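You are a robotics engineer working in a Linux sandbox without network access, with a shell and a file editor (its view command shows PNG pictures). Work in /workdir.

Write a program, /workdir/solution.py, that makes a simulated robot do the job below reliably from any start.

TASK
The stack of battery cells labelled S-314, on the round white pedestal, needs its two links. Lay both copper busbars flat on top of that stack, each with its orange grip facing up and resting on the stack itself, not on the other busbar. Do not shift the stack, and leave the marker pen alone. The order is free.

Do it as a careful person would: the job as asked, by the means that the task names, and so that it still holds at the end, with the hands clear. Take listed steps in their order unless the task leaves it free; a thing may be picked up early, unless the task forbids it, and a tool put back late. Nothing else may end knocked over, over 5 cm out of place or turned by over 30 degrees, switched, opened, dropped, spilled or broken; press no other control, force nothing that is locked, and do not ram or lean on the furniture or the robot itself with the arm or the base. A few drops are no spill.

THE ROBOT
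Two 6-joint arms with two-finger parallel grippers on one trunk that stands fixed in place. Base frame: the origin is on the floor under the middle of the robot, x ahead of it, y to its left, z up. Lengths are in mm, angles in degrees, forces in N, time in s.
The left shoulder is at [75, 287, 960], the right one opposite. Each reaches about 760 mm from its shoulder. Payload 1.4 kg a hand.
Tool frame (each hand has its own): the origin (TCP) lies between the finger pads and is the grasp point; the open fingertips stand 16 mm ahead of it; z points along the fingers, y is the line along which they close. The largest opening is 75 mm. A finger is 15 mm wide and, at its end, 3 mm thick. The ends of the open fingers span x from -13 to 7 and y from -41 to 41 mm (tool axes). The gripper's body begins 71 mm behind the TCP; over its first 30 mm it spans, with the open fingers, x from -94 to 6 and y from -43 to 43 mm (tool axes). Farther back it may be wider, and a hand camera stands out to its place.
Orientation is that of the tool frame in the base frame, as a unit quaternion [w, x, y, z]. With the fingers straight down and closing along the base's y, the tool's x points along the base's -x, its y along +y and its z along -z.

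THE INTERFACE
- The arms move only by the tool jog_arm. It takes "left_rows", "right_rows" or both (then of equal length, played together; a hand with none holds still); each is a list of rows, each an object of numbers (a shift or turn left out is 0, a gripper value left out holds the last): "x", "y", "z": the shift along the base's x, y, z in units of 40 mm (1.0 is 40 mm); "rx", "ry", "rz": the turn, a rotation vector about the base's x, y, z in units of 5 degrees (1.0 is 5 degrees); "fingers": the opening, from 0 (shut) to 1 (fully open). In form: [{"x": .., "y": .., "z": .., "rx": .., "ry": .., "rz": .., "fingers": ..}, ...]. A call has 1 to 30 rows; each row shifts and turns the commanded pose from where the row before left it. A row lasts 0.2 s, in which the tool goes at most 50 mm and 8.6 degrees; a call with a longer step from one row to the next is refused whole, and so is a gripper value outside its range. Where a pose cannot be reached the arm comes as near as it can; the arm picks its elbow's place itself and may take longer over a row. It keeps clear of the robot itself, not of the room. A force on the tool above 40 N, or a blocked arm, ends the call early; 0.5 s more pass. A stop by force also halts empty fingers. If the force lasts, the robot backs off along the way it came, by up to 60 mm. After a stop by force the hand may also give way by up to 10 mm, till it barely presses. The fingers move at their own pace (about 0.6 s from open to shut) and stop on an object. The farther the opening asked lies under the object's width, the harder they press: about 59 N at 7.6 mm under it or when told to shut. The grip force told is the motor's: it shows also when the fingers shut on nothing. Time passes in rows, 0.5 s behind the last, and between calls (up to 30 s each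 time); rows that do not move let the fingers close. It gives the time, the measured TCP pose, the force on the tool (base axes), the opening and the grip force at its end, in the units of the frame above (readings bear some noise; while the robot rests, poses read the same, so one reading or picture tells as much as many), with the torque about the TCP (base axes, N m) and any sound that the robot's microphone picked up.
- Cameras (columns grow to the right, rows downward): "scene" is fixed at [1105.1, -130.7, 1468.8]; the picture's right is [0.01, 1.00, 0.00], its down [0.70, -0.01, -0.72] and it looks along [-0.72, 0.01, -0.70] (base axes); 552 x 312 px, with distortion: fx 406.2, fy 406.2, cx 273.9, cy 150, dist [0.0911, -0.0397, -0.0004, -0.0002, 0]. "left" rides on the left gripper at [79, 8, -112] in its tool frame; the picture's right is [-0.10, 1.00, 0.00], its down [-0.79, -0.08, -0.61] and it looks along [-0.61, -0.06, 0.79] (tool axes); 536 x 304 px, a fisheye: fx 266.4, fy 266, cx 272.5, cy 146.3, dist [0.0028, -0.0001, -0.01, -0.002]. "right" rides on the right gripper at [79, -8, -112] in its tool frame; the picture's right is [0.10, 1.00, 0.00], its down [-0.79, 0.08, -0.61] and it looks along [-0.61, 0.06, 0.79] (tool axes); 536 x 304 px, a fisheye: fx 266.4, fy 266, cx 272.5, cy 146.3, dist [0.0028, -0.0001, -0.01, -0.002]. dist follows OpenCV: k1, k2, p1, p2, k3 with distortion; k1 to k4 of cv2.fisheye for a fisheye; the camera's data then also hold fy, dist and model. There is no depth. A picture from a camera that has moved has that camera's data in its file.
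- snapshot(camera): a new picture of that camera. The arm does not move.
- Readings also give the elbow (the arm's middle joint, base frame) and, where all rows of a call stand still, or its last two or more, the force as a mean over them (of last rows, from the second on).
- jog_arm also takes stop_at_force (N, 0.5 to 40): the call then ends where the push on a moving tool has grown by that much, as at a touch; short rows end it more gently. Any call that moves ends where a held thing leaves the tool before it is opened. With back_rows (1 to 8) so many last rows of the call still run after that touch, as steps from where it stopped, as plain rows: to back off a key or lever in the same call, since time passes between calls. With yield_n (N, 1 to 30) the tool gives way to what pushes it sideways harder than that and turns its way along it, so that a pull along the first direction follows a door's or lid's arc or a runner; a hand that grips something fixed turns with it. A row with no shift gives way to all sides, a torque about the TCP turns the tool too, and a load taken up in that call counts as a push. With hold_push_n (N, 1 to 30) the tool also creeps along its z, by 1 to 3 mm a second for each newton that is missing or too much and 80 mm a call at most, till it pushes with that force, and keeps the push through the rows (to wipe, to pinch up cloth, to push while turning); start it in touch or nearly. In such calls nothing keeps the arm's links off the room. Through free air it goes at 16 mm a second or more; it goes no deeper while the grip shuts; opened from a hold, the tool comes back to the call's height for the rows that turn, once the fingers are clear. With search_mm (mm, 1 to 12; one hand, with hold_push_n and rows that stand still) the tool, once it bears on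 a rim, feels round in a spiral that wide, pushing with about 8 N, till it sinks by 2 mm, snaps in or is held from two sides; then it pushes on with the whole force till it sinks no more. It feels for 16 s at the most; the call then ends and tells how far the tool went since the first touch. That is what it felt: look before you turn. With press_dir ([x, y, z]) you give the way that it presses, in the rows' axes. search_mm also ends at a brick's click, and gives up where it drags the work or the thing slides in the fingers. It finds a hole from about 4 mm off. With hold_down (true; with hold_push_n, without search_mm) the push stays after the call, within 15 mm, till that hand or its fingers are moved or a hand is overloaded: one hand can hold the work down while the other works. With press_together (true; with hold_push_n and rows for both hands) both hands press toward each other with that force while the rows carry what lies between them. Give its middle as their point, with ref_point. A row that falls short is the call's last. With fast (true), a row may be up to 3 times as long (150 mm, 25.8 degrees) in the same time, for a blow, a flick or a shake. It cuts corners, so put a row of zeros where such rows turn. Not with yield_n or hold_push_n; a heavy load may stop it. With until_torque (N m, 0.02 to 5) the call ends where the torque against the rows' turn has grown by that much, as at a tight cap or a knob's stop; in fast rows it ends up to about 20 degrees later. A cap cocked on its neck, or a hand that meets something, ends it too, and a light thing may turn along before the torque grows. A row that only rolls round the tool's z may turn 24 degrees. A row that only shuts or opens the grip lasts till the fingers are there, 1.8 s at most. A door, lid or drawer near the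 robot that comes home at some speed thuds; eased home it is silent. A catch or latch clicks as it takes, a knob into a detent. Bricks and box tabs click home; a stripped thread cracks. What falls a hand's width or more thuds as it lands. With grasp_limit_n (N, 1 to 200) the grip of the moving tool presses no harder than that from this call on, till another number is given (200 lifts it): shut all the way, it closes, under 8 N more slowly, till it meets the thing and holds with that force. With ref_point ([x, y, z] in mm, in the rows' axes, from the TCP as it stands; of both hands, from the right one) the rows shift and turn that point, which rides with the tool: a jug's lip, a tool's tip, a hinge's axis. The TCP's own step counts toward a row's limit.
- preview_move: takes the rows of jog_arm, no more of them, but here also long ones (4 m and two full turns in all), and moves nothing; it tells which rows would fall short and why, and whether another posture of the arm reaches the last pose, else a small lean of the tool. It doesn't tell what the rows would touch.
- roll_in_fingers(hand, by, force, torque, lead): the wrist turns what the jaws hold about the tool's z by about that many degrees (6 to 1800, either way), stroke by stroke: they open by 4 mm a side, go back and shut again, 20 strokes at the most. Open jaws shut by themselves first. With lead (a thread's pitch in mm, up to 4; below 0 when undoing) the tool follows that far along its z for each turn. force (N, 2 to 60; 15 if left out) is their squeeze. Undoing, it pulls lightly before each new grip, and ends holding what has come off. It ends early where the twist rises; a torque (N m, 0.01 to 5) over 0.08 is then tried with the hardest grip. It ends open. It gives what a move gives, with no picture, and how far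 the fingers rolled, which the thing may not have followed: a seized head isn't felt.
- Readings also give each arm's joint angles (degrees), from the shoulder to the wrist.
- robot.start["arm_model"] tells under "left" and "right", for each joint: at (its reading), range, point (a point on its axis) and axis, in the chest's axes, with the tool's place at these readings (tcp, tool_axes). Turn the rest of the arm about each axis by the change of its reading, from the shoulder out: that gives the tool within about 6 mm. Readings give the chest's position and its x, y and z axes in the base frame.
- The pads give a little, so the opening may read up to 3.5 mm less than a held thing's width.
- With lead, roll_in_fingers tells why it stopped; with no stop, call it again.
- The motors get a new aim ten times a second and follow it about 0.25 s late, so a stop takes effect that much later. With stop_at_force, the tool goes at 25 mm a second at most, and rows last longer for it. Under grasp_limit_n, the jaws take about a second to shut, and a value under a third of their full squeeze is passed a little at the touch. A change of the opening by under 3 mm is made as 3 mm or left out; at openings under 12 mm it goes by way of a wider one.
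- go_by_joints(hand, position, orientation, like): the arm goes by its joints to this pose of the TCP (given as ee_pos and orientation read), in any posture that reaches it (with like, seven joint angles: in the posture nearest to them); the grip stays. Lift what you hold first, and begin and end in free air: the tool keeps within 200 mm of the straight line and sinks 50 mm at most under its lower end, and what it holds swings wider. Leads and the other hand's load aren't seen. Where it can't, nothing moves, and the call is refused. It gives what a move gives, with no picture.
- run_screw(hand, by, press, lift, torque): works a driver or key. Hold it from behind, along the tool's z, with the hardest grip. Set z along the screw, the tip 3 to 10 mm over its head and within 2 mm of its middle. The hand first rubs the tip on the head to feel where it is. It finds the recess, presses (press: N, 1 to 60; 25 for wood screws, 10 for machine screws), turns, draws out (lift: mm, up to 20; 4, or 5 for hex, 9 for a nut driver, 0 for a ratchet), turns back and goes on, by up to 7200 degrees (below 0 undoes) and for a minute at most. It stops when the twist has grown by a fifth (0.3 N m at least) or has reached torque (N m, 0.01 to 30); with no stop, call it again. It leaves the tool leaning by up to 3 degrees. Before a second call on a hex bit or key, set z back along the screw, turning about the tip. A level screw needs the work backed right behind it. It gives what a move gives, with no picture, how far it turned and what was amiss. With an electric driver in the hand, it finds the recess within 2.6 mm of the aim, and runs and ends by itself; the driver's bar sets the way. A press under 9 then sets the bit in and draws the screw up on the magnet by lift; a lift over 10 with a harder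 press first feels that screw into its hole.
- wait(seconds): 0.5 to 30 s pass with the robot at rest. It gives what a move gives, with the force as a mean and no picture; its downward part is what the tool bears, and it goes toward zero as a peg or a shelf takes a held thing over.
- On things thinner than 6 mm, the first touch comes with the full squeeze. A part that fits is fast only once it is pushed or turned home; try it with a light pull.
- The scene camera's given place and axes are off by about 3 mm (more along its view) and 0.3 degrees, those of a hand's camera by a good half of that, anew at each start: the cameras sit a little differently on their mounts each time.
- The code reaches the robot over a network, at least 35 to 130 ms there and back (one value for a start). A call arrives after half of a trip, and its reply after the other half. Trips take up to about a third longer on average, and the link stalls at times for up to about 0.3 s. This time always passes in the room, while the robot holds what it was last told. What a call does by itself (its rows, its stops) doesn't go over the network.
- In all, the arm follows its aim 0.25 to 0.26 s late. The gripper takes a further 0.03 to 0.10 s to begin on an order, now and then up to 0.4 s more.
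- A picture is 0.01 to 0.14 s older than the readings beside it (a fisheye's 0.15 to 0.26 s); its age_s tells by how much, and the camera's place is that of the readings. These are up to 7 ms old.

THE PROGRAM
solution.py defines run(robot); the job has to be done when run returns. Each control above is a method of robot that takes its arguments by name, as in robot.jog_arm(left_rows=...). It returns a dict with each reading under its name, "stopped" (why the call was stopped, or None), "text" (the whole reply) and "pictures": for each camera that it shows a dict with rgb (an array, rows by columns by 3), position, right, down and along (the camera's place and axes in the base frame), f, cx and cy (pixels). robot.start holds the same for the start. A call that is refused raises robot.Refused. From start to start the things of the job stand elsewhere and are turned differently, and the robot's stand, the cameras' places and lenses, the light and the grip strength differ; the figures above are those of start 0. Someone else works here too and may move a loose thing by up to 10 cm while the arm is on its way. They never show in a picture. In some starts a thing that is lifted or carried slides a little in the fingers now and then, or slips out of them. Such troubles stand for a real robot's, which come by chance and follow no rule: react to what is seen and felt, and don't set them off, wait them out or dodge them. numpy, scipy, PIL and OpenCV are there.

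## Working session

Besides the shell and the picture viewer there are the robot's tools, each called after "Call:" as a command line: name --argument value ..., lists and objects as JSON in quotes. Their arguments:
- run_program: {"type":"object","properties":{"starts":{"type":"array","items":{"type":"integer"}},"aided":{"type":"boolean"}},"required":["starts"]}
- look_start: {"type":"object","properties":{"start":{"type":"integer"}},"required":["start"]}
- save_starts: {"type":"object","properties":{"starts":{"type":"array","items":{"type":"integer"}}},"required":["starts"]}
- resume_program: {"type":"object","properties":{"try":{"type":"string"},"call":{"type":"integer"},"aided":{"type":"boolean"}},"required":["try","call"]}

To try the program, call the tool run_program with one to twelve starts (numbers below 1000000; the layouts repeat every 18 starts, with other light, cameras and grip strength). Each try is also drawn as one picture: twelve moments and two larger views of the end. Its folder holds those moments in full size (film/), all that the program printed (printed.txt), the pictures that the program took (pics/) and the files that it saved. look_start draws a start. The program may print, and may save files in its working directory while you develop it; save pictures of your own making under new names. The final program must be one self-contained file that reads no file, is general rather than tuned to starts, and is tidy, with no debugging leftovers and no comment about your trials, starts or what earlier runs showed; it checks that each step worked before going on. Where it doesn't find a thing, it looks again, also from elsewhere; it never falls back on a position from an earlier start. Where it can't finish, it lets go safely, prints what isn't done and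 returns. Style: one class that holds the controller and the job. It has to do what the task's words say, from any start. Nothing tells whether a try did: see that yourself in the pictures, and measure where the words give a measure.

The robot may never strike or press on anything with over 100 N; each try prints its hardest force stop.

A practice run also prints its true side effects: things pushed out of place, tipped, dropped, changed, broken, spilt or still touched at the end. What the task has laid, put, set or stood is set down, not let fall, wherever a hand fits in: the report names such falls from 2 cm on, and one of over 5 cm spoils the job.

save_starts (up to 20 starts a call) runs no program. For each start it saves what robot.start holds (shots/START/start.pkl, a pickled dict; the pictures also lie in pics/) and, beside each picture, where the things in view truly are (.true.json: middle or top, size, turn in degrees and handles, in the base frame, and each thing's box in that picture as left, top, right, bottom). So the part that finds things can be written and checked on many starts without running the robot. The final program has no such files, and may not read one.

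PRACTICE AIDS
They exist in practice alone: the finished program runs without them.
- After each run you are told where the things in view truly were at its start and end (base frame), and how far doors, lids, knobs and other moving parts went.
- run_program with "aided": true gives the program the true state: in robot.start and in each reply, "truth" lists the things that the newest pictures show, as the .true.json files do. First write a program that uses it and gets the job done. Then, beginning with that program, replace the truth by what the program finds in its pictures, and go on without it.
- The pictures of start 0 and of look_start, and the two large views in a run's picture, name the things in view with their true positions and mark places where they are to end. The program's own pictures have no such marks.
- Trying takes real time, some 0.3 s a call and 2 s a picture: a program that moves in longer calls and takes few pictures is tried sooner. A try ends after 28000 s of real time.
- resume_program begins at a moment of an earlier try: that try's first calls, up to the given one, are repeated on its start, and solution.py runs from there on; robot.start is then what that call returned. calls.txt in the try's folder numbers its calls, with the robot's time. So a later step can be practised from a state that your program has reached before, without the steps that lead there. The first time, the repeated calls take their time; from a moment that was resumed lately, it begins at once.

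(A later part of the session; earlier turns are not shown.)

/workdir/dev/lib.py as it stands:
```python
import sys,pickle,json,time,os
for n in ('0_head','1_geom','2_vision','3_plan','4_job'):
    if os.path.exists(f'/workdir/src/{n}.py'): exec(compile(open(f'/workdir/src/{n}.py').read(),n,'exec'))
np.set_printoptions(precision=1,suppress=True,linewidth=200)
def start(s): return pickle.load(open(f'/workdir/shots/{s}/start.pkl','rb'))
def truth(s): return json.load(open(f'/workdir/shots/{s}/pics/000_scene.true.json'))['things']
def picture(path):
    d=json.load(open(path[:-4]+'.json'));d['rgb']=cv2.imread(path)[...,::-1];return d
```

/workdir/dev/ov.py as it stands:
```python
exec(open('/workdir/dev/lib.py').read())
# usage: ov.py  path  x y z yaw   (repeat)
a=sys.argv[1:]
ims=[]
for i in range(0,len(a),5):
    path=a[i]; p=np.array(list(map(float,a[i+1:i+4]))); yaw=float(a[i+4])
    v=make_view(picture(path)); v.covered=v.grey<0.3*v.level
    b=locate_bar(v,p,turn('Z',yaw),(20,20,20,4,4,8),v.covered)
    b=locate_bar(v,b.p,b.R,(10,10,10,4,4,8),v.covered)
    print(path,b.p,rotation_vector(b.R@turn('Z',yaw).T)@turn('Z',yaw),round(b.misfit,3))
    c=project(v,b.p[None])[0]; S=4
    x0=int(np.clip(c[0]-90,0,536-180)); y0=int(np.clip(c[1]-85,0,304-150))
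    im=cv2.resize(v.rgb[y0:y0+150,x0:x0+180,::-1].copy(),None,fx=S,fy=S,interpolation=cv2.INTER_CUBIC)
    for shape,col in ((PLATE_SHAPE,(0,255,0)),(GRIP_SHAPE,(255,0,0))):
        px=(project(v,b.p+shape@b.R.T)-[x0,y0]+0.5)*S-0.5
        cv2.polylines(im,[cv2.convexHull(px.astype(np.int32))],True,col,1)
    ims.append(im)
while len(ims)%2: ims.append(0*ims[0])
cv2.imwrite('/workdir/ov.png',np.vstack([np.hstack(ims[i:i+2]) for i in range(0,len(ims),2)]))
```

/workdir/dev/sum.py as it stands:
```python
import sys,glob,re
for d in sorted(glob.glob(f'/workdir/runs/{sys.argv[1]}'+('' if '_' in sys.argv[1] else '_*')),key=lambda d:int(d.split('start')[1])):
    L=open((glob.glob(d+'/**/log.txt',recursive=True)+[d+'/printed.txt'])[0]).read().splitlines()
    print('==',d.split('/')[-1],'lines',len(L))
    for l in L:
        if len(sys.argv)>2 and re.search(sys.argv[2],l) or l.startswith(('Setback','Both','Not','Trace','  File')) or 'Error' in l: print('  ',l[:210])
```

Call:
run_program --starts '[22,23,4,1,5,10]' --aided true

```text
start 22: the program ran to its end; ended at 264 s after 133 calls; force stops 0; side effects: busbar tipped; copper busbar was let fall 3 cm into its place; picture: runs/016_start22/film.png
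truly, at the start (base frame, mm): copper busbar middle [655.0, -211.0, 777.0], turned -141.0 degrees; cell stack middle [808.0, -135.0, 818.0], turned 45.0 degrees; copper busbar middle [579.0, -5.0, 777.0], turned 84.0 degrees
truly, at the end (base frame, mm): copper busbar middle [637.0, -180.0, 782.0], turned -178.0 degrees; cell stack middle [808.0, -135.0, 818.0], turned 45.0 degrees; copper busbar middle [799.0, -139.0, 868.0], turned 118.0 degrees
Setback: stopped in row 15 (right hand): the held thing left the tool; the commanded pose 
Setback: the busbar is not where it was seen.
Setback: the busbar is not where it was seen.
Setback: the busbar is not where it was seen.
Setback: the busbar is not where it was seen.
Setback: the busbar is not where it was seen.
Not done: 1 of the two busbars not seen lying on the stack (the busbar is not where it was

start 23: the program ran to its end; ended at 171 s after 122 calls; force stops 0; side effects: none; picture: runs/016_start23/film.png
truly, at the start (base frame, mm): copper busbar middle [670.0, 50.0, 777.0], turned 23.0 degrees; cell stack middle [786.0, -48.0, 818.0], turned -134.0 degrees; copper busbar middle [508.0, 44.0, 777.0], turned -121.0 degrees
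truly, at the end (base frame, mm): copper busbar middle [744.0, -77.0, 873.0], turned -48.0 degrees; cell stack middle [786.0, -48.0, 818.0], turned -134.0 degrees; copper busbar middle [779.0, -49.0, 868.0], turned -56.0 degrees
Setback: the busbar is not where it was seen.
Both busbars lie on the stack.

start 4: the program ran to its end; ended at 280 s after 175 calls; force stops 0; side effects: busbar tipped; copper busbar was let fall 5 cm into its place; picture: runs/016_start4/film.png
truly, at the start (base frame, mm): copper busbar middle [655.0, -211.0, 777.0], turned -141.0 degrees; cell stack middle [808.0, -135.0, 818.0], turned 45.0 degrees; copper busbar middle [579.0, -5.0, 777.0], turned 84.0 degrees
truly, at the end (base frame, mm): copper busbar middle [802.0, -136.0, 868.0], turned 124.0 degrees; cell stack middle [808.0, -135.0, 818.0], turned 45.0 degrees; copper busbar middle [596.0, -128.0, 782.0], turned 129.0 degrees
Setback: something has been moved.
Setback: stopped in row 5 (right hand): the held thing left the tool; the commanded pose i
Setback: stopped in row 10 (right hand): the held thing left the tool; the commanded pose 
Setback: the busbar is not where it was seen.
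Setback: the busbar is not where it was seen.
Setback: the busbar is not where it was seen.
Setback: the busbar is not where it was seen.
Setback: the busbar is not where it was seen.
Not done: 1 of the two busbars not seen lying on the stack (the busbar is not where it was

start 1: the program ran to its end; ended at 924 s after 646 calls; force stops 0; side effects: none; picture: runs/016_start1/film.png
truly, at the start (base frame, mm): copper busbar middle [535.0, 85.0, 777.0], turned -168.0 degrees; cell stack middle [650.0, -110.0, 818.0], turned 56.0 degrees; copper busbar middle [593.0, 160.0, 777.0], turned -15.0 degrees
truly, at the end (base frame, mm): copper busbar middle [661.0, -95.0, 868.0], turned -36.0 degrees; cell stack middle [650.0, -110.0, 818.0], turned 56.0 degrees; copper busbar middle [537.0, 39.0, 777.0], turned -26.0 degrees
Setback: stopped in row 5 (right hand): the held thing left the tool; the commanded pose i
Setback: stopped in row 9 (right hand): the held thing left the tool; the commanded pose i
Setback: stopped in row 5 (left hand): the held thing left the tool; the commanded pose is
Setback: the fingers did not get round the grip.
Setback: the fingers did not get round the grip.
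Setback: stopped in row 5 (left hand): the held thing left the tool; the commanded pose is
Setback: stopped in row 5 (left hand): the held thing left the tool; the commanded pose is
Setback: the fingers did not get round the grip.
Setback: stopped in row 4 (left hand): the held thing left the tool; the commanded pose is
Setback: the fingers did not get round the grip.
Not done: 1 of the two busbars not seen lying on the stack (the fingers did not get round

start 5: the program ran to its end; ended at 173 s after 123 calls; force stops 0; side effects: none; picture: runs/016_start5/film.png
truly, at the start (base frame, mm): copper busbar middle [670.0, 50.0, 777.0], turned 23.0 degrees; cell stack middle [786.0, -48.0, 818.0], turned -134.0 degrees; copper busbar middle [508.0, 44.0, 777.0], turned -121.0 degrees
truly, at the end (base frame, mm): copper busbar middle [749.0, -83.0, 873.0], turned -48.0 degrees; cell stack middle [786.0, -48.0, 818.0], turned -134.0 degrees; copper busbar middle [774.0, -54.0, 868.0], turned -52.0 degrees
Both busbars lie on the stack.

start 10: the program ran to its end; ended at 220 s after 160 calls; force stops 0; side effects: none; picture: runs/016_start10/film.png
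truly, at the start (base frame, mm): copper busbar middle [659.0, -18.0, 777.0], turned -165.0 degrees; cell stack middle [685.0, -225.0, 818.0], turned 37.0 degrees; copper busbar middle [579.0, 47.0, 777.0], turned -101.0 degrees
truly, at the end (base frame, mm): copper busbar middle [673.0, -233.0, 868.0], turned 117.0 degrees; cell stack middle [685.0, -225.0, 818.0], turned 37.0 degrees; copper busbar middle [704.0, -211.0, 868.0], turned -63.0 degrees
Setback: stopped in row 5 (right hand): the held thing left the tool; the commanded pose i
Both busbars lie on the stack.
```

```bash
cd /workdir && python3 dev/sum.py 016_start1 'choose|check_hold|hover|let_go' | cut -c1-165 | sed -n 1,50p; for s in 22 4; do grep -B3 -A1 "left the tool" runs/016_start$s/log.txt | cut -c1-260; done
```

```text
== 016_start1 lines 266
   7 choose_grasp right ends=False cost 16 head 13 tilt 45 layer right [535 85 777 y-168 t0] [593 160 777 y-15 t0]
   Setback: stopped in row 5 (right hand): the held thing left the tool; the commanded pose is now the measured one.
   34 choose_grasp right ends=False cost 16 head 13 tilt 45 layer right [531 83 777 y-168 t0] [593 160 777 y-15 t0]
   53 check_hold [ 8.7  0.3 21.8] rot[-64.8   1.  -62.4] w24.7 [530 84 809 y-167 t1] [593 160 777 y-15 t0]
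   Setback: stopped in row 9 (right hand): the held thing left the tool; the commanded pose is now the measured one.
   81 let_go  [536 47 777 y-142 t0] [593 160 777 y-15 t0]
   88 choose_grasp right ends=False cost 14 head 38 tilt 45 layer right [536 47 777 y-142 t0] [593 160 777 y-15 t0]
   107 check_hold [14.   1.5 15. ] rot[-66.7   2.4 -63.9] w24.7 [530 46 807 y-142 t1] [593 160 777 y-15 t0]
   110 check_hold [13.5 -0.1 15.3] rot[-64.9   1.9 -63.3] w24.7 [534 -3 806 y-109 t0] [593 160 777 y-15 t0]
   110 hover [540.   4. 770.] y72 tilt 48 cost 15 err [-1.7 -1.2 -6.4] [534 -3 806 y-109 t0] [593 160 777 y-15 t0]
   120 let_go  [536 -2 777 y-107 t0] [593 160 777 y-15 t0]
   126 choose_grasp right ends=True cost 6 head 343 tilt 45 layer right [536 -2 777 y-107 t0] [593 160 777 y-15 t0]
   145 check_hold [ 9.  -0.3 21.9] rot[0.2 0.9 0.3] w43.2 [536 -2 808 y-106 t1] [593 160 777 y-15 t0]
   152 check_hold [ 9.6 -0.2 21.3] rot[-0.6  1.  -0.3] w43.2 [657 -101 908 y-38 t23] [593 160 777 y-15 t0]
   152 hover [665.2 -99.6 861. ] y-39 tilt 66 cost 7 err [-3.6 -0.3 -6. ] [657 -101 908 y-38 t23] [593 160 777 y-15 t0]
   173 let_go  [661 -95 868 y-36 t0] [593 160 777 y-15 t0]
   179 choose_grasp left ends=False cost 17 head 345 tilt 45 layer right [661 -95 868 y-36 t0] [593 160 777 y-15 t0]
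   Setback: stopped in row 5 (left hand): the held thing left the tool; the commanded pose is now the measured one.
   216 let_go  [661 -95 868 y-36 t0] [586 152 777 y-18 t0]
   221 choose_grasp left ends=False cost 14 head 342 tilt 45 layer right [661 -95 868 y-36 t0] [586 152 777 y-18 t0]
   239 check_hold [ 7.6  0.8 12. ] rot[-71.2   2.1 -58.4] w24.7 [661 -95 868 y-36 t0] [580 150 809 y-19 t1]
   242 check_hold [ 7.9  0.5 12.1] rot[-71.3   1.8 -57.9] w24.7 [661 -95 868 y-36 t0] [551 78 813 y-38 t5]
   242 hover [560.  64. 770.] y324 tilt 49 cost 8 err [-3.3  2.1 -3. ] [661 -95 868 y-36 t0] [551 78 813 y-38 t5]
   253 let_go  [661 -95 868 y-36 t0] [558 74 777 y-38 t0]
   259 choose_grasp right ends=True cost 1 head 411 tilt 45 layer right [661 -95 868 y-36 t0] [558 74 777 y-38 t0]
   Setback: the fingers did not get round the grip.
   293 choose_grasp left ends=False cost 15 head 321 tilt 45 layer right [661 -95 868 y-36 t0] [559 75 777 y-38 t0]
   312 check_hold [ 6.1 -0.6 14.9] rot[-68.    4.3 -59.3] w24.7 [661 -95 868 y-36 t0] [555 73 809 y-39 t1]
   314 check_hold [ 5.8 -1.2 15.8] rot[-66.2   5.9 -59.7] w24.7 [661 -95 868 y-36 t0] [534 39 814 y-37 t3]
   314 hover [540.  24. 770.] y324 tilt 49 cost 7 err [-1.1  1.  -2.3] [661 -95 868 y-36 t0] [534 39 814 y-37 t3]
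   325 let_go  [661 -95 868 y-36 t0] [538 35 777 y-35 t0]
   331 choose_grasp right ends=True cost 1 head 414 tilt 45 layer right [661 -95 868 y-36 t0] [538 35 777 y-35 t0]
   Setback: the fingers did not get round the grip.
   365 choose_grasp left ends=False cost 14 head 322 tilt 45 layer right [661 -95 868 y-36 t0] [539 37 777 y-37 t0]
   385 check_hold [ 7.1 -1.  13.2] rot[-67.    5.3 -58.5] w24.7 [661 -95 868 y-36 t0] [534 36 810 y-38 t1]
   387 check_hold [ 7.1 -1.5 13.2] rot[-66.9   5.5 -58.3] w24.7 [661 -95 868 y-36 t0] [535 38 819 y-36 t4]
   387 hover [540.  24. 770.] y324 tilt 49 cost 6 err [-1.  -0.2  1.1] [661 -95 868 y-36 t0] [535 38 819 y-36 t4]
   398 let_go  [661 -95 868 y-36 t0] [537 37 777 y-36 t0]
   404 choose_grasp left ends=False cost 14 head 324 tilt 45 layer right [661 -95 868 y-36 t0] [537 37 777 y-36 t0]
   Setback: stopped in row 5 (left hand): the held thing left the tool; the commanded pose is now the measured one.
   444 let_go  [661 -95 868 y-36 t0] [536 36 777 y-37 t0]
   449 choose_grasp left ends=False cost 14 head 323 tilt 45 layer right [661 -95 868 y-36 t0] [536 36 777 y-37 t0]
   468 check_hold [ 8.3 -1.3 13.7] rot[-67.6   5.6 -59. ] w24.5 [661 -95 868 y-36 t0] [529 35 807 y-37 t1]
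   470 check_hold [ 8.2 -1.2 13.9] rot[-67.8   5.9 -59.3] w24.5 [661 -95 868 y-36 t0] [533 40 817 y-36 t4]
   470 hover [540.  24. 770.] y324 tilt 49 cost 6 err [-2.   2.  -0.8] [661 -95 868 y-36 t0] [533 40 817 y-36 t4]
   481 let_go  [661 -95 868 y-36 t0] [537 37 777 y-37 t0]
   486 choose_grasp left ends=False cost 14 head 323 tilt 45 layer right [661 -95 868 y-36 t0] [537 37 777 y-37 t0]
   504 check_hold [ 7.5 -0.9 15.1] rot[-67.4   4.7 -59.3] w24.5 [661 -95 868 y-36 t0] [530 35 808 y-37 t1]
   506 check_hold [ 7.5 -1.3 15.6] rot[-66.8   5.3 -59.4] w24.5 [661 -95 868 y-36 t0] [533 39 815 y-36 t3]
57 touch_down err [ 1.8 -0.1  6. ] str458 [655 -211 777 y-141 t0] [799 -139 868 y118 t0]
57 sight d[10.   6.2 -2.2] E[ 0.5 -1.7  0.5] miss[ 0.8 -0.8  3.9] m0.01 str458 [655 -211 777 y-141 t0] [799 -139 868 y118 t0]
62 check_hold [10.6 -0.4 18.7] rot[-66.3   2.7 -60.9] w24.5 [651 -211 808 y-141 t1] [799 -139 868 y118 t0]
Setback: stopped in row 15 (right hand): the held thing left the tool; the commanded pose is now the measured one.
99 search a busbar [ 631.7 -177.9  770. ] [637 -180 782 y-178 t90] [799 -139 868 y118 t0]
138 sight d[ 4.6  4.6 -3.5] E[1.5 5.2 0.5] miss[-6.7  0.1 21. ] m0.05 str480 [802 -136 868 y124 t0] [593 -24 777 y83 t0]
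141 touch_down err [3.3 3.2 5.4] str479 [802 -136 868 y124 t0] [595 -23 777 y84 t0]
141 sight d[ 8.1  6.1 -1.5] E[1.7 3.6 1.5] miss[-0.4  1.1  3.9] m0.10 str480 [802 -136 868 y124 t0] [595 -23 777 y84 t0]
Setback: stopped in row 5 (right hand): the held thing left the tool; the commanded pose is now the measured one.
161 touch_down err [ 2.1  1.7 10.9] str480 [802 -136 868 y124 t0] [598 -23 777 y85 t0]
--
182 touch_down err [4.1 1.3 4.8] str481 [802 -136 868 y124 t0] [600 -24 777 y86 t0]
182 sight d[ 6.3  5.1 -2.2] E[1.5 4.  0.8] miss[2.1 0.7 4.4] m0.10 str482 [802 -136 868 y124 t0] [600 -24 777 y86 t0]
186 check_hold [12.5  0.7 19.6] rot[ 0.9 -1.6 -2. ] w43.1 [802 -136 868 y124 t0] [598 -23 811 y86 t1]
Setback: stopped in row 10 (right hand): the held thing left the tool; the commanded pose is now the measured one.
209 touch_down err [ 1.3  0.7 -3.7] str481 [802 -136 868 y124 t0] [596 -128 782 y129 t90]
```

```bash
cd /workdir && head -c 900 runs/016_start4/calls.txt; echo; grep -n -i "stop\|left the" runs/016_start4/calls.txt | cut -c1-400 | head; ls runs/016_start4; awk '$1>=259 && $1<=293' runs/016_start1/log.txt | cut -c1-130
```

```text
1 3.4 s jog_arm
2 6.0 s jog_arm
3 6.0 s snapshot
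4 13.2 s jog_arm
5 13.3 s snapshot
6 19.4 s jog_arm
7 19.5 s snapshot
8 26.2 s jog_arm
9 26.2 s snapshot
10 26.4 s snapshot
11 28.5 s jog_arm
12 28.6 s snapshot
13 30.1 s jog_arm
14 31.1 s jog_arm
15 32.0 s jog_arm
16 32.1 s snapshot
17 34.8 s jog_arm
18 36.4 s jog_arm
19 36.4 s snapshot
20 40.9 s jog_arm
21 41.0 s snapshot
22 41.2 s snapshot
23 42.6 s jog_arm
24 43.6 s jog_arm
25 44.5 s jog_arm
26 45.5 s jog_arm
27 46.5 s jog_arm
28 47.4 s jog_arm
29 48.4 s jog_arm
30 50.0 s jog_arm
31 55.7 s jog_arm
32 55.8 s snapshot
33 62.5 s jog_arm
34 62.5 s snapshot
35 62.8 s snapshot
36 64.8 s jog_arm
37 64.9 s snapshot
38 66.4 s jog_arm
39 67.4 s jog_arm
40 68.3 s jog_arm
41 68.4 s snapshot
42 71.1 s jog_arm
43 72.7 s jog_arm
44 72.7 s snapshot
45 77.9 s jog_arm
46 77.9 s snapshot
47 78.3 s snapshot
48 79.3 s jog_arm
49 80.3 s jog_arm
50 81.3 s jo
calls.txt
film
film.png
log.txt
pics
printed.txt
solution.py
259 survey stack [ 652.5 -115.4] y56 [665.4 -98.4 863.5] y144 m0.10 s1.05 mg13 way[  9.1 -23.2 -34.1] laid=True | [560.1  69.6 770
259 choose_grasp right ends=True cost 1 head 411 tilt 45 layer right [661 -95 868 y-36 t0] [558 74 777 y-38 t0]
266 sight d[ 1.2  6.9 -7.4] E[ 1.2  4.4 -0.5] miss[-57.2  -2.9  45.3] m0.07 str423 [661 -95 868 y-36 t0] [558 74 777 y-38 t0]
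269 sight d[ 0.   7.5 -5. ] E[ 1.1  4.6 -0.1] miss[-2.9 -2.7 20.1] m0.09 str488 [661 -95 868 y-36 t0] [558 74 777 y-38 t0]
273 touch_down err [7.4 5.  8.1] str486 [661 -95 868 y-36 t0] [558 74 777 y-38 t0]
273 sight d[-0.4  7.  -4.7] E[ 1.6 -0.8  5.3] miss[ 9.3 -3.8  8. ] m0.13 str488 [661 -95 868 y-36 t0] [558 74 777 y-38 t0]
275 sight d[ 2.1  5.7 -4.6] E[1.4 3.2 0.1] miss[-6.   3.9 23.2] m0.10 str464 [661 -95 868 y-36 t0] [558 74 777 y-38 t0]
279 touch_down err [7.1 6.1 7.7] str481 [661 -95 868 y-36 t0] [559 74 777 y-38 t0]
279 sight d[-0.4  7.5 -4.7] E[ 1.5 -0.8  5.2] miss[ 8.9 -6.   8.4] m0.14 str484 [661 -95 868 y-36 t0] [559 74 777 y-38 t0]
280 sight d[ 2.3  5.1 -4.4] E[1.3 3.3 0.2] miss[-4.6  4.5 21.2] m0.10 str466 [661 -95 868 y-36 t0] [559 74 777 y-38 t0]
284 touch_down err [10.9  6.7  9.9] str481 [661 -95 868 y-36 t0] [559 75 777 y-38 t0]
284 sight d[ 1.3  7.7 -4.9] E[1.8 1.6 3. ] miss[ 9.8 -7.4 11.5] m0.14 str487 [661 -95 868 y-36 t0] [559 75 777 y-38 t0]
293 survey stack [ 652.6 -115.5] y56 [665.3 -98.4 863.5] y144 m0.10 s1.05 mg13 way[  9.2 -23.3 -34.2] laid=True | [561.3  70.6 770
293 choose_grasp left ends=False cost 15 head 321 tilt 45 layer right [661 -95 868 y-36 t0] [559 75 777 y-38 t0]
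```

```bash
cd /workdir && grep -E " 27[0-9]\.| 28[0-4]\." runs/016_start1/calls.txt | grep snapshot; ls runs/016_start1/pics | grep -E "^(1[89][0-9]|20[0-9])_right.png" | tr '\n' ' '; cat dev/mont.py
```

```text
180 273.1 s snapshot
182 274.9 s snapshot
186 278.8 s snapshot
188 280.6 s snapshot
192 284.5 s snapshot
201_right.png 203_right.png 207_right.png 209_right.png import sys,cv2,numpy as np,glob
def mont(files,out,cols=3,scale=1):
    ims=[]
    for f in files:
        im=cv2.imread(f);c=np.zeros((312,552,3),np.uint8);h,w=min(312,im.shape[0]),min(552,im.shape[1]);c[:h,:w]=im[:h,:w]
        c=cv2.resize(c,None,fx=scale,fy=scale,interpolation=cv2.INTER_CUBIC)
        cv2.putText(c,f.split('/')[-1][:-4],(5,14),0,0.45,(0,0,255),1);ims.append(c)
    while len(ims)%cols: ims.append(np.zeros_like(ims[0]))
    cv2.imwrite(out,np.vstack([np.hstack(ims[i:i+cols]) for i in range(0,len(ims),cols)]))
if __name__=='__main__':
    mont(sys.argv[3:],'/workdir/m0.png',int(sys.argv[1]),float(sys.argv[2]))
```

```bash
cd /workdir && ls runs/016_start1/pics | grep -E "^1[6-8][0-9]_right.png" | tr '\n' ' '; P=runs/016_start1/pics; F=$(ls $P | grep -E "^1[6-8][0-9]_right.png" | sed -n '2,3p'); set -- $F; python3 dev/ov.py $P/$1 560 77 765 -39 $P/$2 560 77 765 -39
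```

```text
Traceback (most recent call last):
  File "/workdir/dev/ov.py", line 7, in <module>
    v=make_view(picture(path)); v.covered=v.grey<0.3*v.level
                ~~~~~~~^^^^^^
  File "<string>", line 8, in picture
FileNotFoundError: [Errno 2] No such file or directory: 'runs/016_start1/p.json'
```

View /workdir/ov.png

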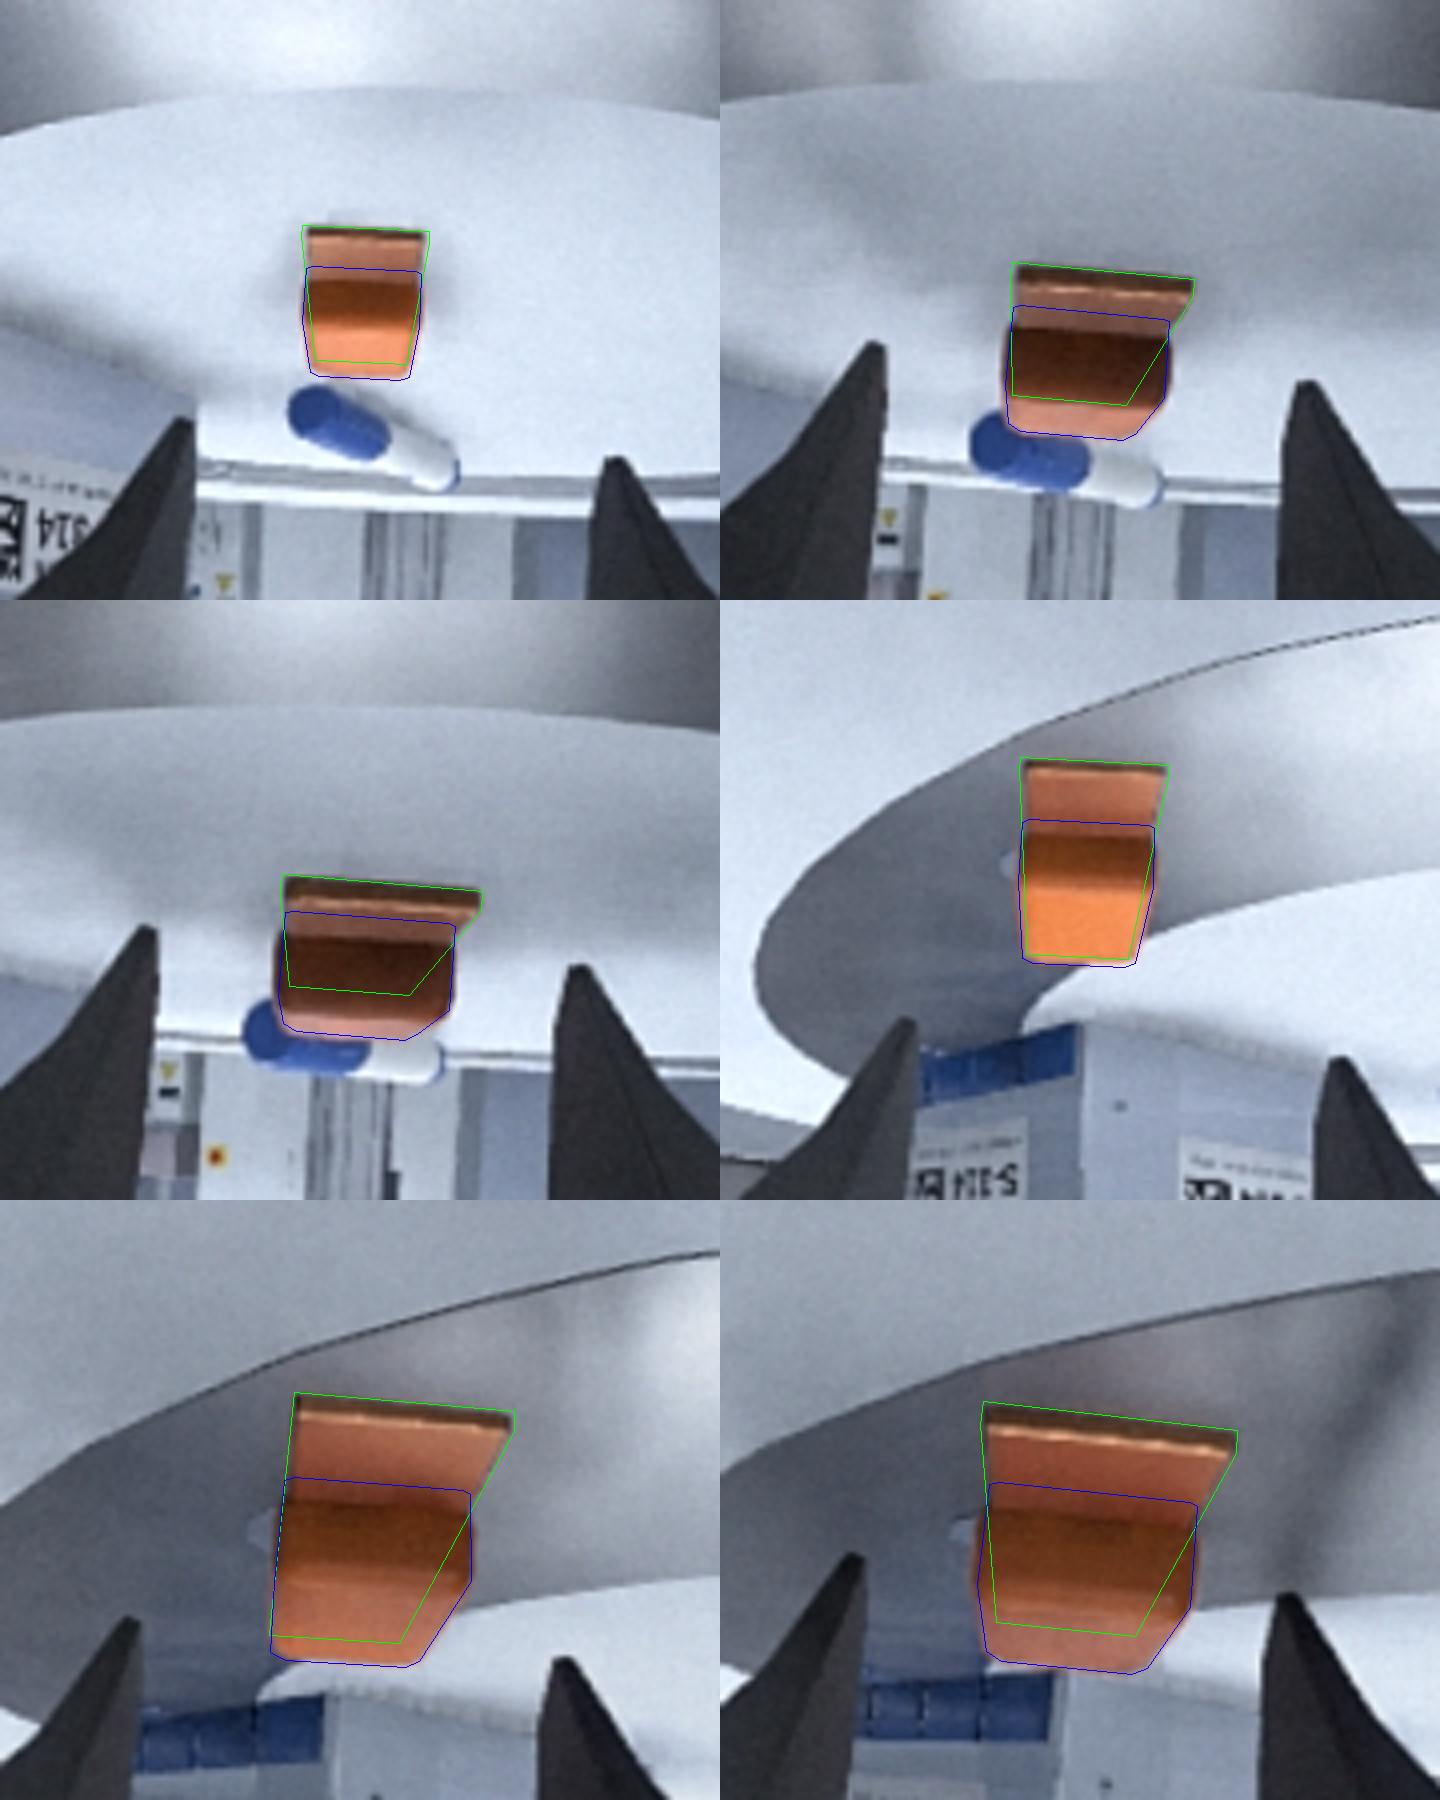

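```bash
cd /workdir; ls; wc -l src/*; cat src/0_head.py src/1_geom.py
```

```text
dev
m0.png
m1.png
m2.png
ov.png
pics
runs
shots
solution.py
src
src_v1
start0
   54 src/0_head.py
   85 src/1_geom.py
  359 src/2_vision.py
  213 src/3_plan.py
  432 src/4_job.py
 1143 total
"""Lay both copper busbars flat, grip up, on the cell stack on the pedestal.

The scene camera finds the pedestal, the stack, the busbars and the pen, and
checks each laying; the hand cameras guide each grasp.  The stack can stand at
the very end of the arms' reach, so the hand works leaning forward and holds a
busbar by the ends of its grip.  A busbar that the laying arm cannot take that
way is first set down on the pedestal where it can.

Lengths are in mm and angles in degrees.  A busbar's pose is that of the middle
of its underside, with x along it and z through its grip.
"""
from types import SimpleNamespace as Record

import cv2
import numpy as np
from scipy.spatial.transform import Rotation

HANDS = ("left", "right")
UP = np.array([0.0, 0.0, 1.0])

# The work.
PEDESTAL_Z = 770.0
PEDESTAL_RINGS = (187.0, 265.0, 358.0)      # steel ring inside, outside, rim
PEDESTAL_RADIUS = PEDESTAL_RINGS[2]
STACK_HALF = np.array([75.0, 60.0])
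CELL_Z, TERMINAL_Z = 861.0, 866.0           # a raised row of terminals runs across each end of the top
STACK_Z = (CELL_Z + TERMINAL_Z) / 2
TERMINAL_ROW = (44.5, 66.5)                 # from the stack's middle
BAR_HALF = np.array([45.0, 12.5])
GRIP_HALF = np.array([22.0, 12.5])
BAR_HEIGHT = 14.0
TAB_HEIGHT = 2.5                            # also that of the centre of mass
PEN_HEIGHT = 20.0
HOUSING = Record(offset=np.array([-190.0, 390.0, 0.0]), yaw=17.0, half=(215.0, 85.0), top=960.0)    # by the pedestal

# The arms.  Joints: swing, shoulder, elbow, wrist pitch, wrist yaw, roll.
FOOT = {"left": np.array([60.0, 300.0, 960.0]), "right": np.array([60.0, -300.0, 960.0])}
SHOULDER_OUT, UPPER_ARM, FOREARM, FOREARM_KINK, WRIST_LINK = 20.0, 264.0, 252.24, 13.76, 74.0
WRIST_TO_TCP = np.array([44.0, 0.0, 166.3])
JOINT_LOW = np.array([-120.0, -60.0, 2.0, -85.0, -80.0, -112.0])
JOINT_HIGH = np.array([120.0, 115.0, 165.0, 86.0, 80.0, 112.0])
LONGEST_STRETCH = 509.0                     # shoulder to wrist, the elbow still a little bent
FINGERS_DOWN = np.diag([-1.0, 1.0, -1.0])
FINGERTIP = np.array([7.0, 0.0, 16.0])      # its lower corner, in the tool frame
HAND_CAMERA = np.array([79.0, 0.0, -112.0])
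FULL_OPENING, EMPTY_WIDTH = 75.0, 1.0
PEDESTAL_TILT = 49.0                        # leaning farther, the camera would touch the pedestal
LAYING_TILTS = (66.0, 70.0, 74.0, 78.0, 82.0)
GRIP_FORCE = 20.0
OPENING = {True: 70.0, False: 56.0}         # for a grasp by the grip's ends, or by its sides
CRUISE_Z = 1000.0                           # an empty hand travels above everything
HEADROOM = 35.0                             # a loaded one this far above what it passes
CROWDED = 90.0                              # at this cost of the second slot, the first busbar is laid anew
MOST_STEPS = 24


def turn(axes, angles):
    """Rotation matrices for intrinsic turns; angles may carry leading axes."""
    angles = np.asarray(angles, float)
    lead = angles.shape if len(axes) == 1 else angles.shape[:-1]
    flat = Rotation.from_euler(axes, angles.reshape(-1, len(axes)), degrees=True)
    return flat.as_matrix().reshape(*lead, 3, 3)


def rotation_vector(R):
    return Rotation.from_matrix(R).as_rotvec(degrees=True)


def from_rotation_vector(v):
    return Rotation.from_rotvec(v, degrees=True).as_matrix()


def lean(heading, tilt):
    """Tool axes with the fingers leaning by tilt from straight down toward heading."""
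    return turn("ZY", np.stack(np.broadcast_arrays(heading, -np.asarray(tilt)), -1)) @ FINGERS_DOWN


def tilt_of(R):
    return np.degrees(np.arccos(np.clip(-R[2, 2], -1, 1)))


def bearing(v):
    return np.degrees(np.arctan2(v[..., 1], v[..., 0]))


def direction(angle):
    a = np.radians(angle)
    return np.stack([np.cos(a), np.sin(a), 0 * a], -1)


def wrap(angle, period=360.0):
    return (angle + period / 2) % period - period / 2


def box(half_x, half_y, z0, z1):
    return np.array([[a * half_x, b * half_y, z] for a in (-1, 1) for b in (-1, 1) for z in (z0, z1)])


def carried(points, p, R):
    """Where points that ride with the poses p, R are."""
    return p[..., None, :] + points @ np.swapaxes(R, -1, -2)


def box_distance(points, centre, yaw, half, top):
    """Signed distance of points from an upright box that reaches up to top."""
    d, e = points - centre, direction(yaw)
    u = np.abs(d[..., 0] * e[..., 0] + d[..., 1] * e[..., 1]) - half[0]
    v = np.abs(d[..., 1] * e[..., 0] - d[..., 0] * e[..., 1]) - half[1]
    w = points[..., 2] - top
    outside = np.sqrt(np.maximum(u, 0) ** 2 + np.maximum(v, 0) ** 2 + np.maximum(w, 0) ** 2)
    return outside + np.minimum(np.maximum(np.maximum(u, v), w), 0)


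def inverse_kinematics(hand, p, R):
    """Joint angles for tool poses, and the shoulder-to-wrist stretch they need."""
    wrist = p - R @ WRIST_TO_TCP - FOOT[hand]
    swing = bearing(wrist)
    Q = turn("Z", -swing) @ R @ FINGERS_DOWN
    pitch = np.arctan2(-Q[..., 0, 2], Q[..., 2, 2])
    yaw = np.arcsin(np.clip(-Q[..., 1, 2], -1, 1))
    roll = np.arctan2(Q[..., 1, 0], Q[..., 1, 1])
    out = np.hypot(wrist[..., 0], wrist[..., 1]) - SHOULDER_OUT - WRIST_LINK * np.sin(pitch)
    up = wrist[..., 2] + WRIST_LINK * np.cos(pitch)
    stretch = np.hypot(out, up)
    span = np.clip(stretch, 100.0, LONGEST_STRETCH)
    bend = np.arccos((span ** 2 - UPPER_ARM ** 2 - FOREARM ** 2) / (2 * UPPER_ARM * FOREARM))
    shoulder = np.arctan2(out, up) - np.arctan2(FOREARM * np.sin(bend), UPPER_ARM + FOREARM * np.cos(bend))
    shoulder, elbow, pitch = np.degrees(shoulder), np.degrees(bend) + FOREARM_KINK, np.degrees(pitch)
    joints = [swing, shoulder, elbow, 180 - pitch - shoulder - elbow, np.degrees(yaw), np.degrees(roll)]
    return np.stack(joints, -1), stretch


def forward_kinematics(hand, q):
    pitch = 180 - q[1] - q[2] - q[3]
    a = np.radians([q[1], q[1] + q[2] - FOREARM_KINK, 180 - pitch])
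    links = np.array([UPPER_ARM, FOREARM, WRIST_LINK])
    wrist = FOOT[hand] + (SHOULDER_OUT + links @ np.sin(a)) * direction(q[0]) + (links @ np.cos(a)) * UP
    R = turn("Z", q[0]) @ turn("YXZ", [-pitch, q[4], q[5]]) @ FINGERS_DOWN
    return wrist + R @ WRIST_TO_TCP, R
```

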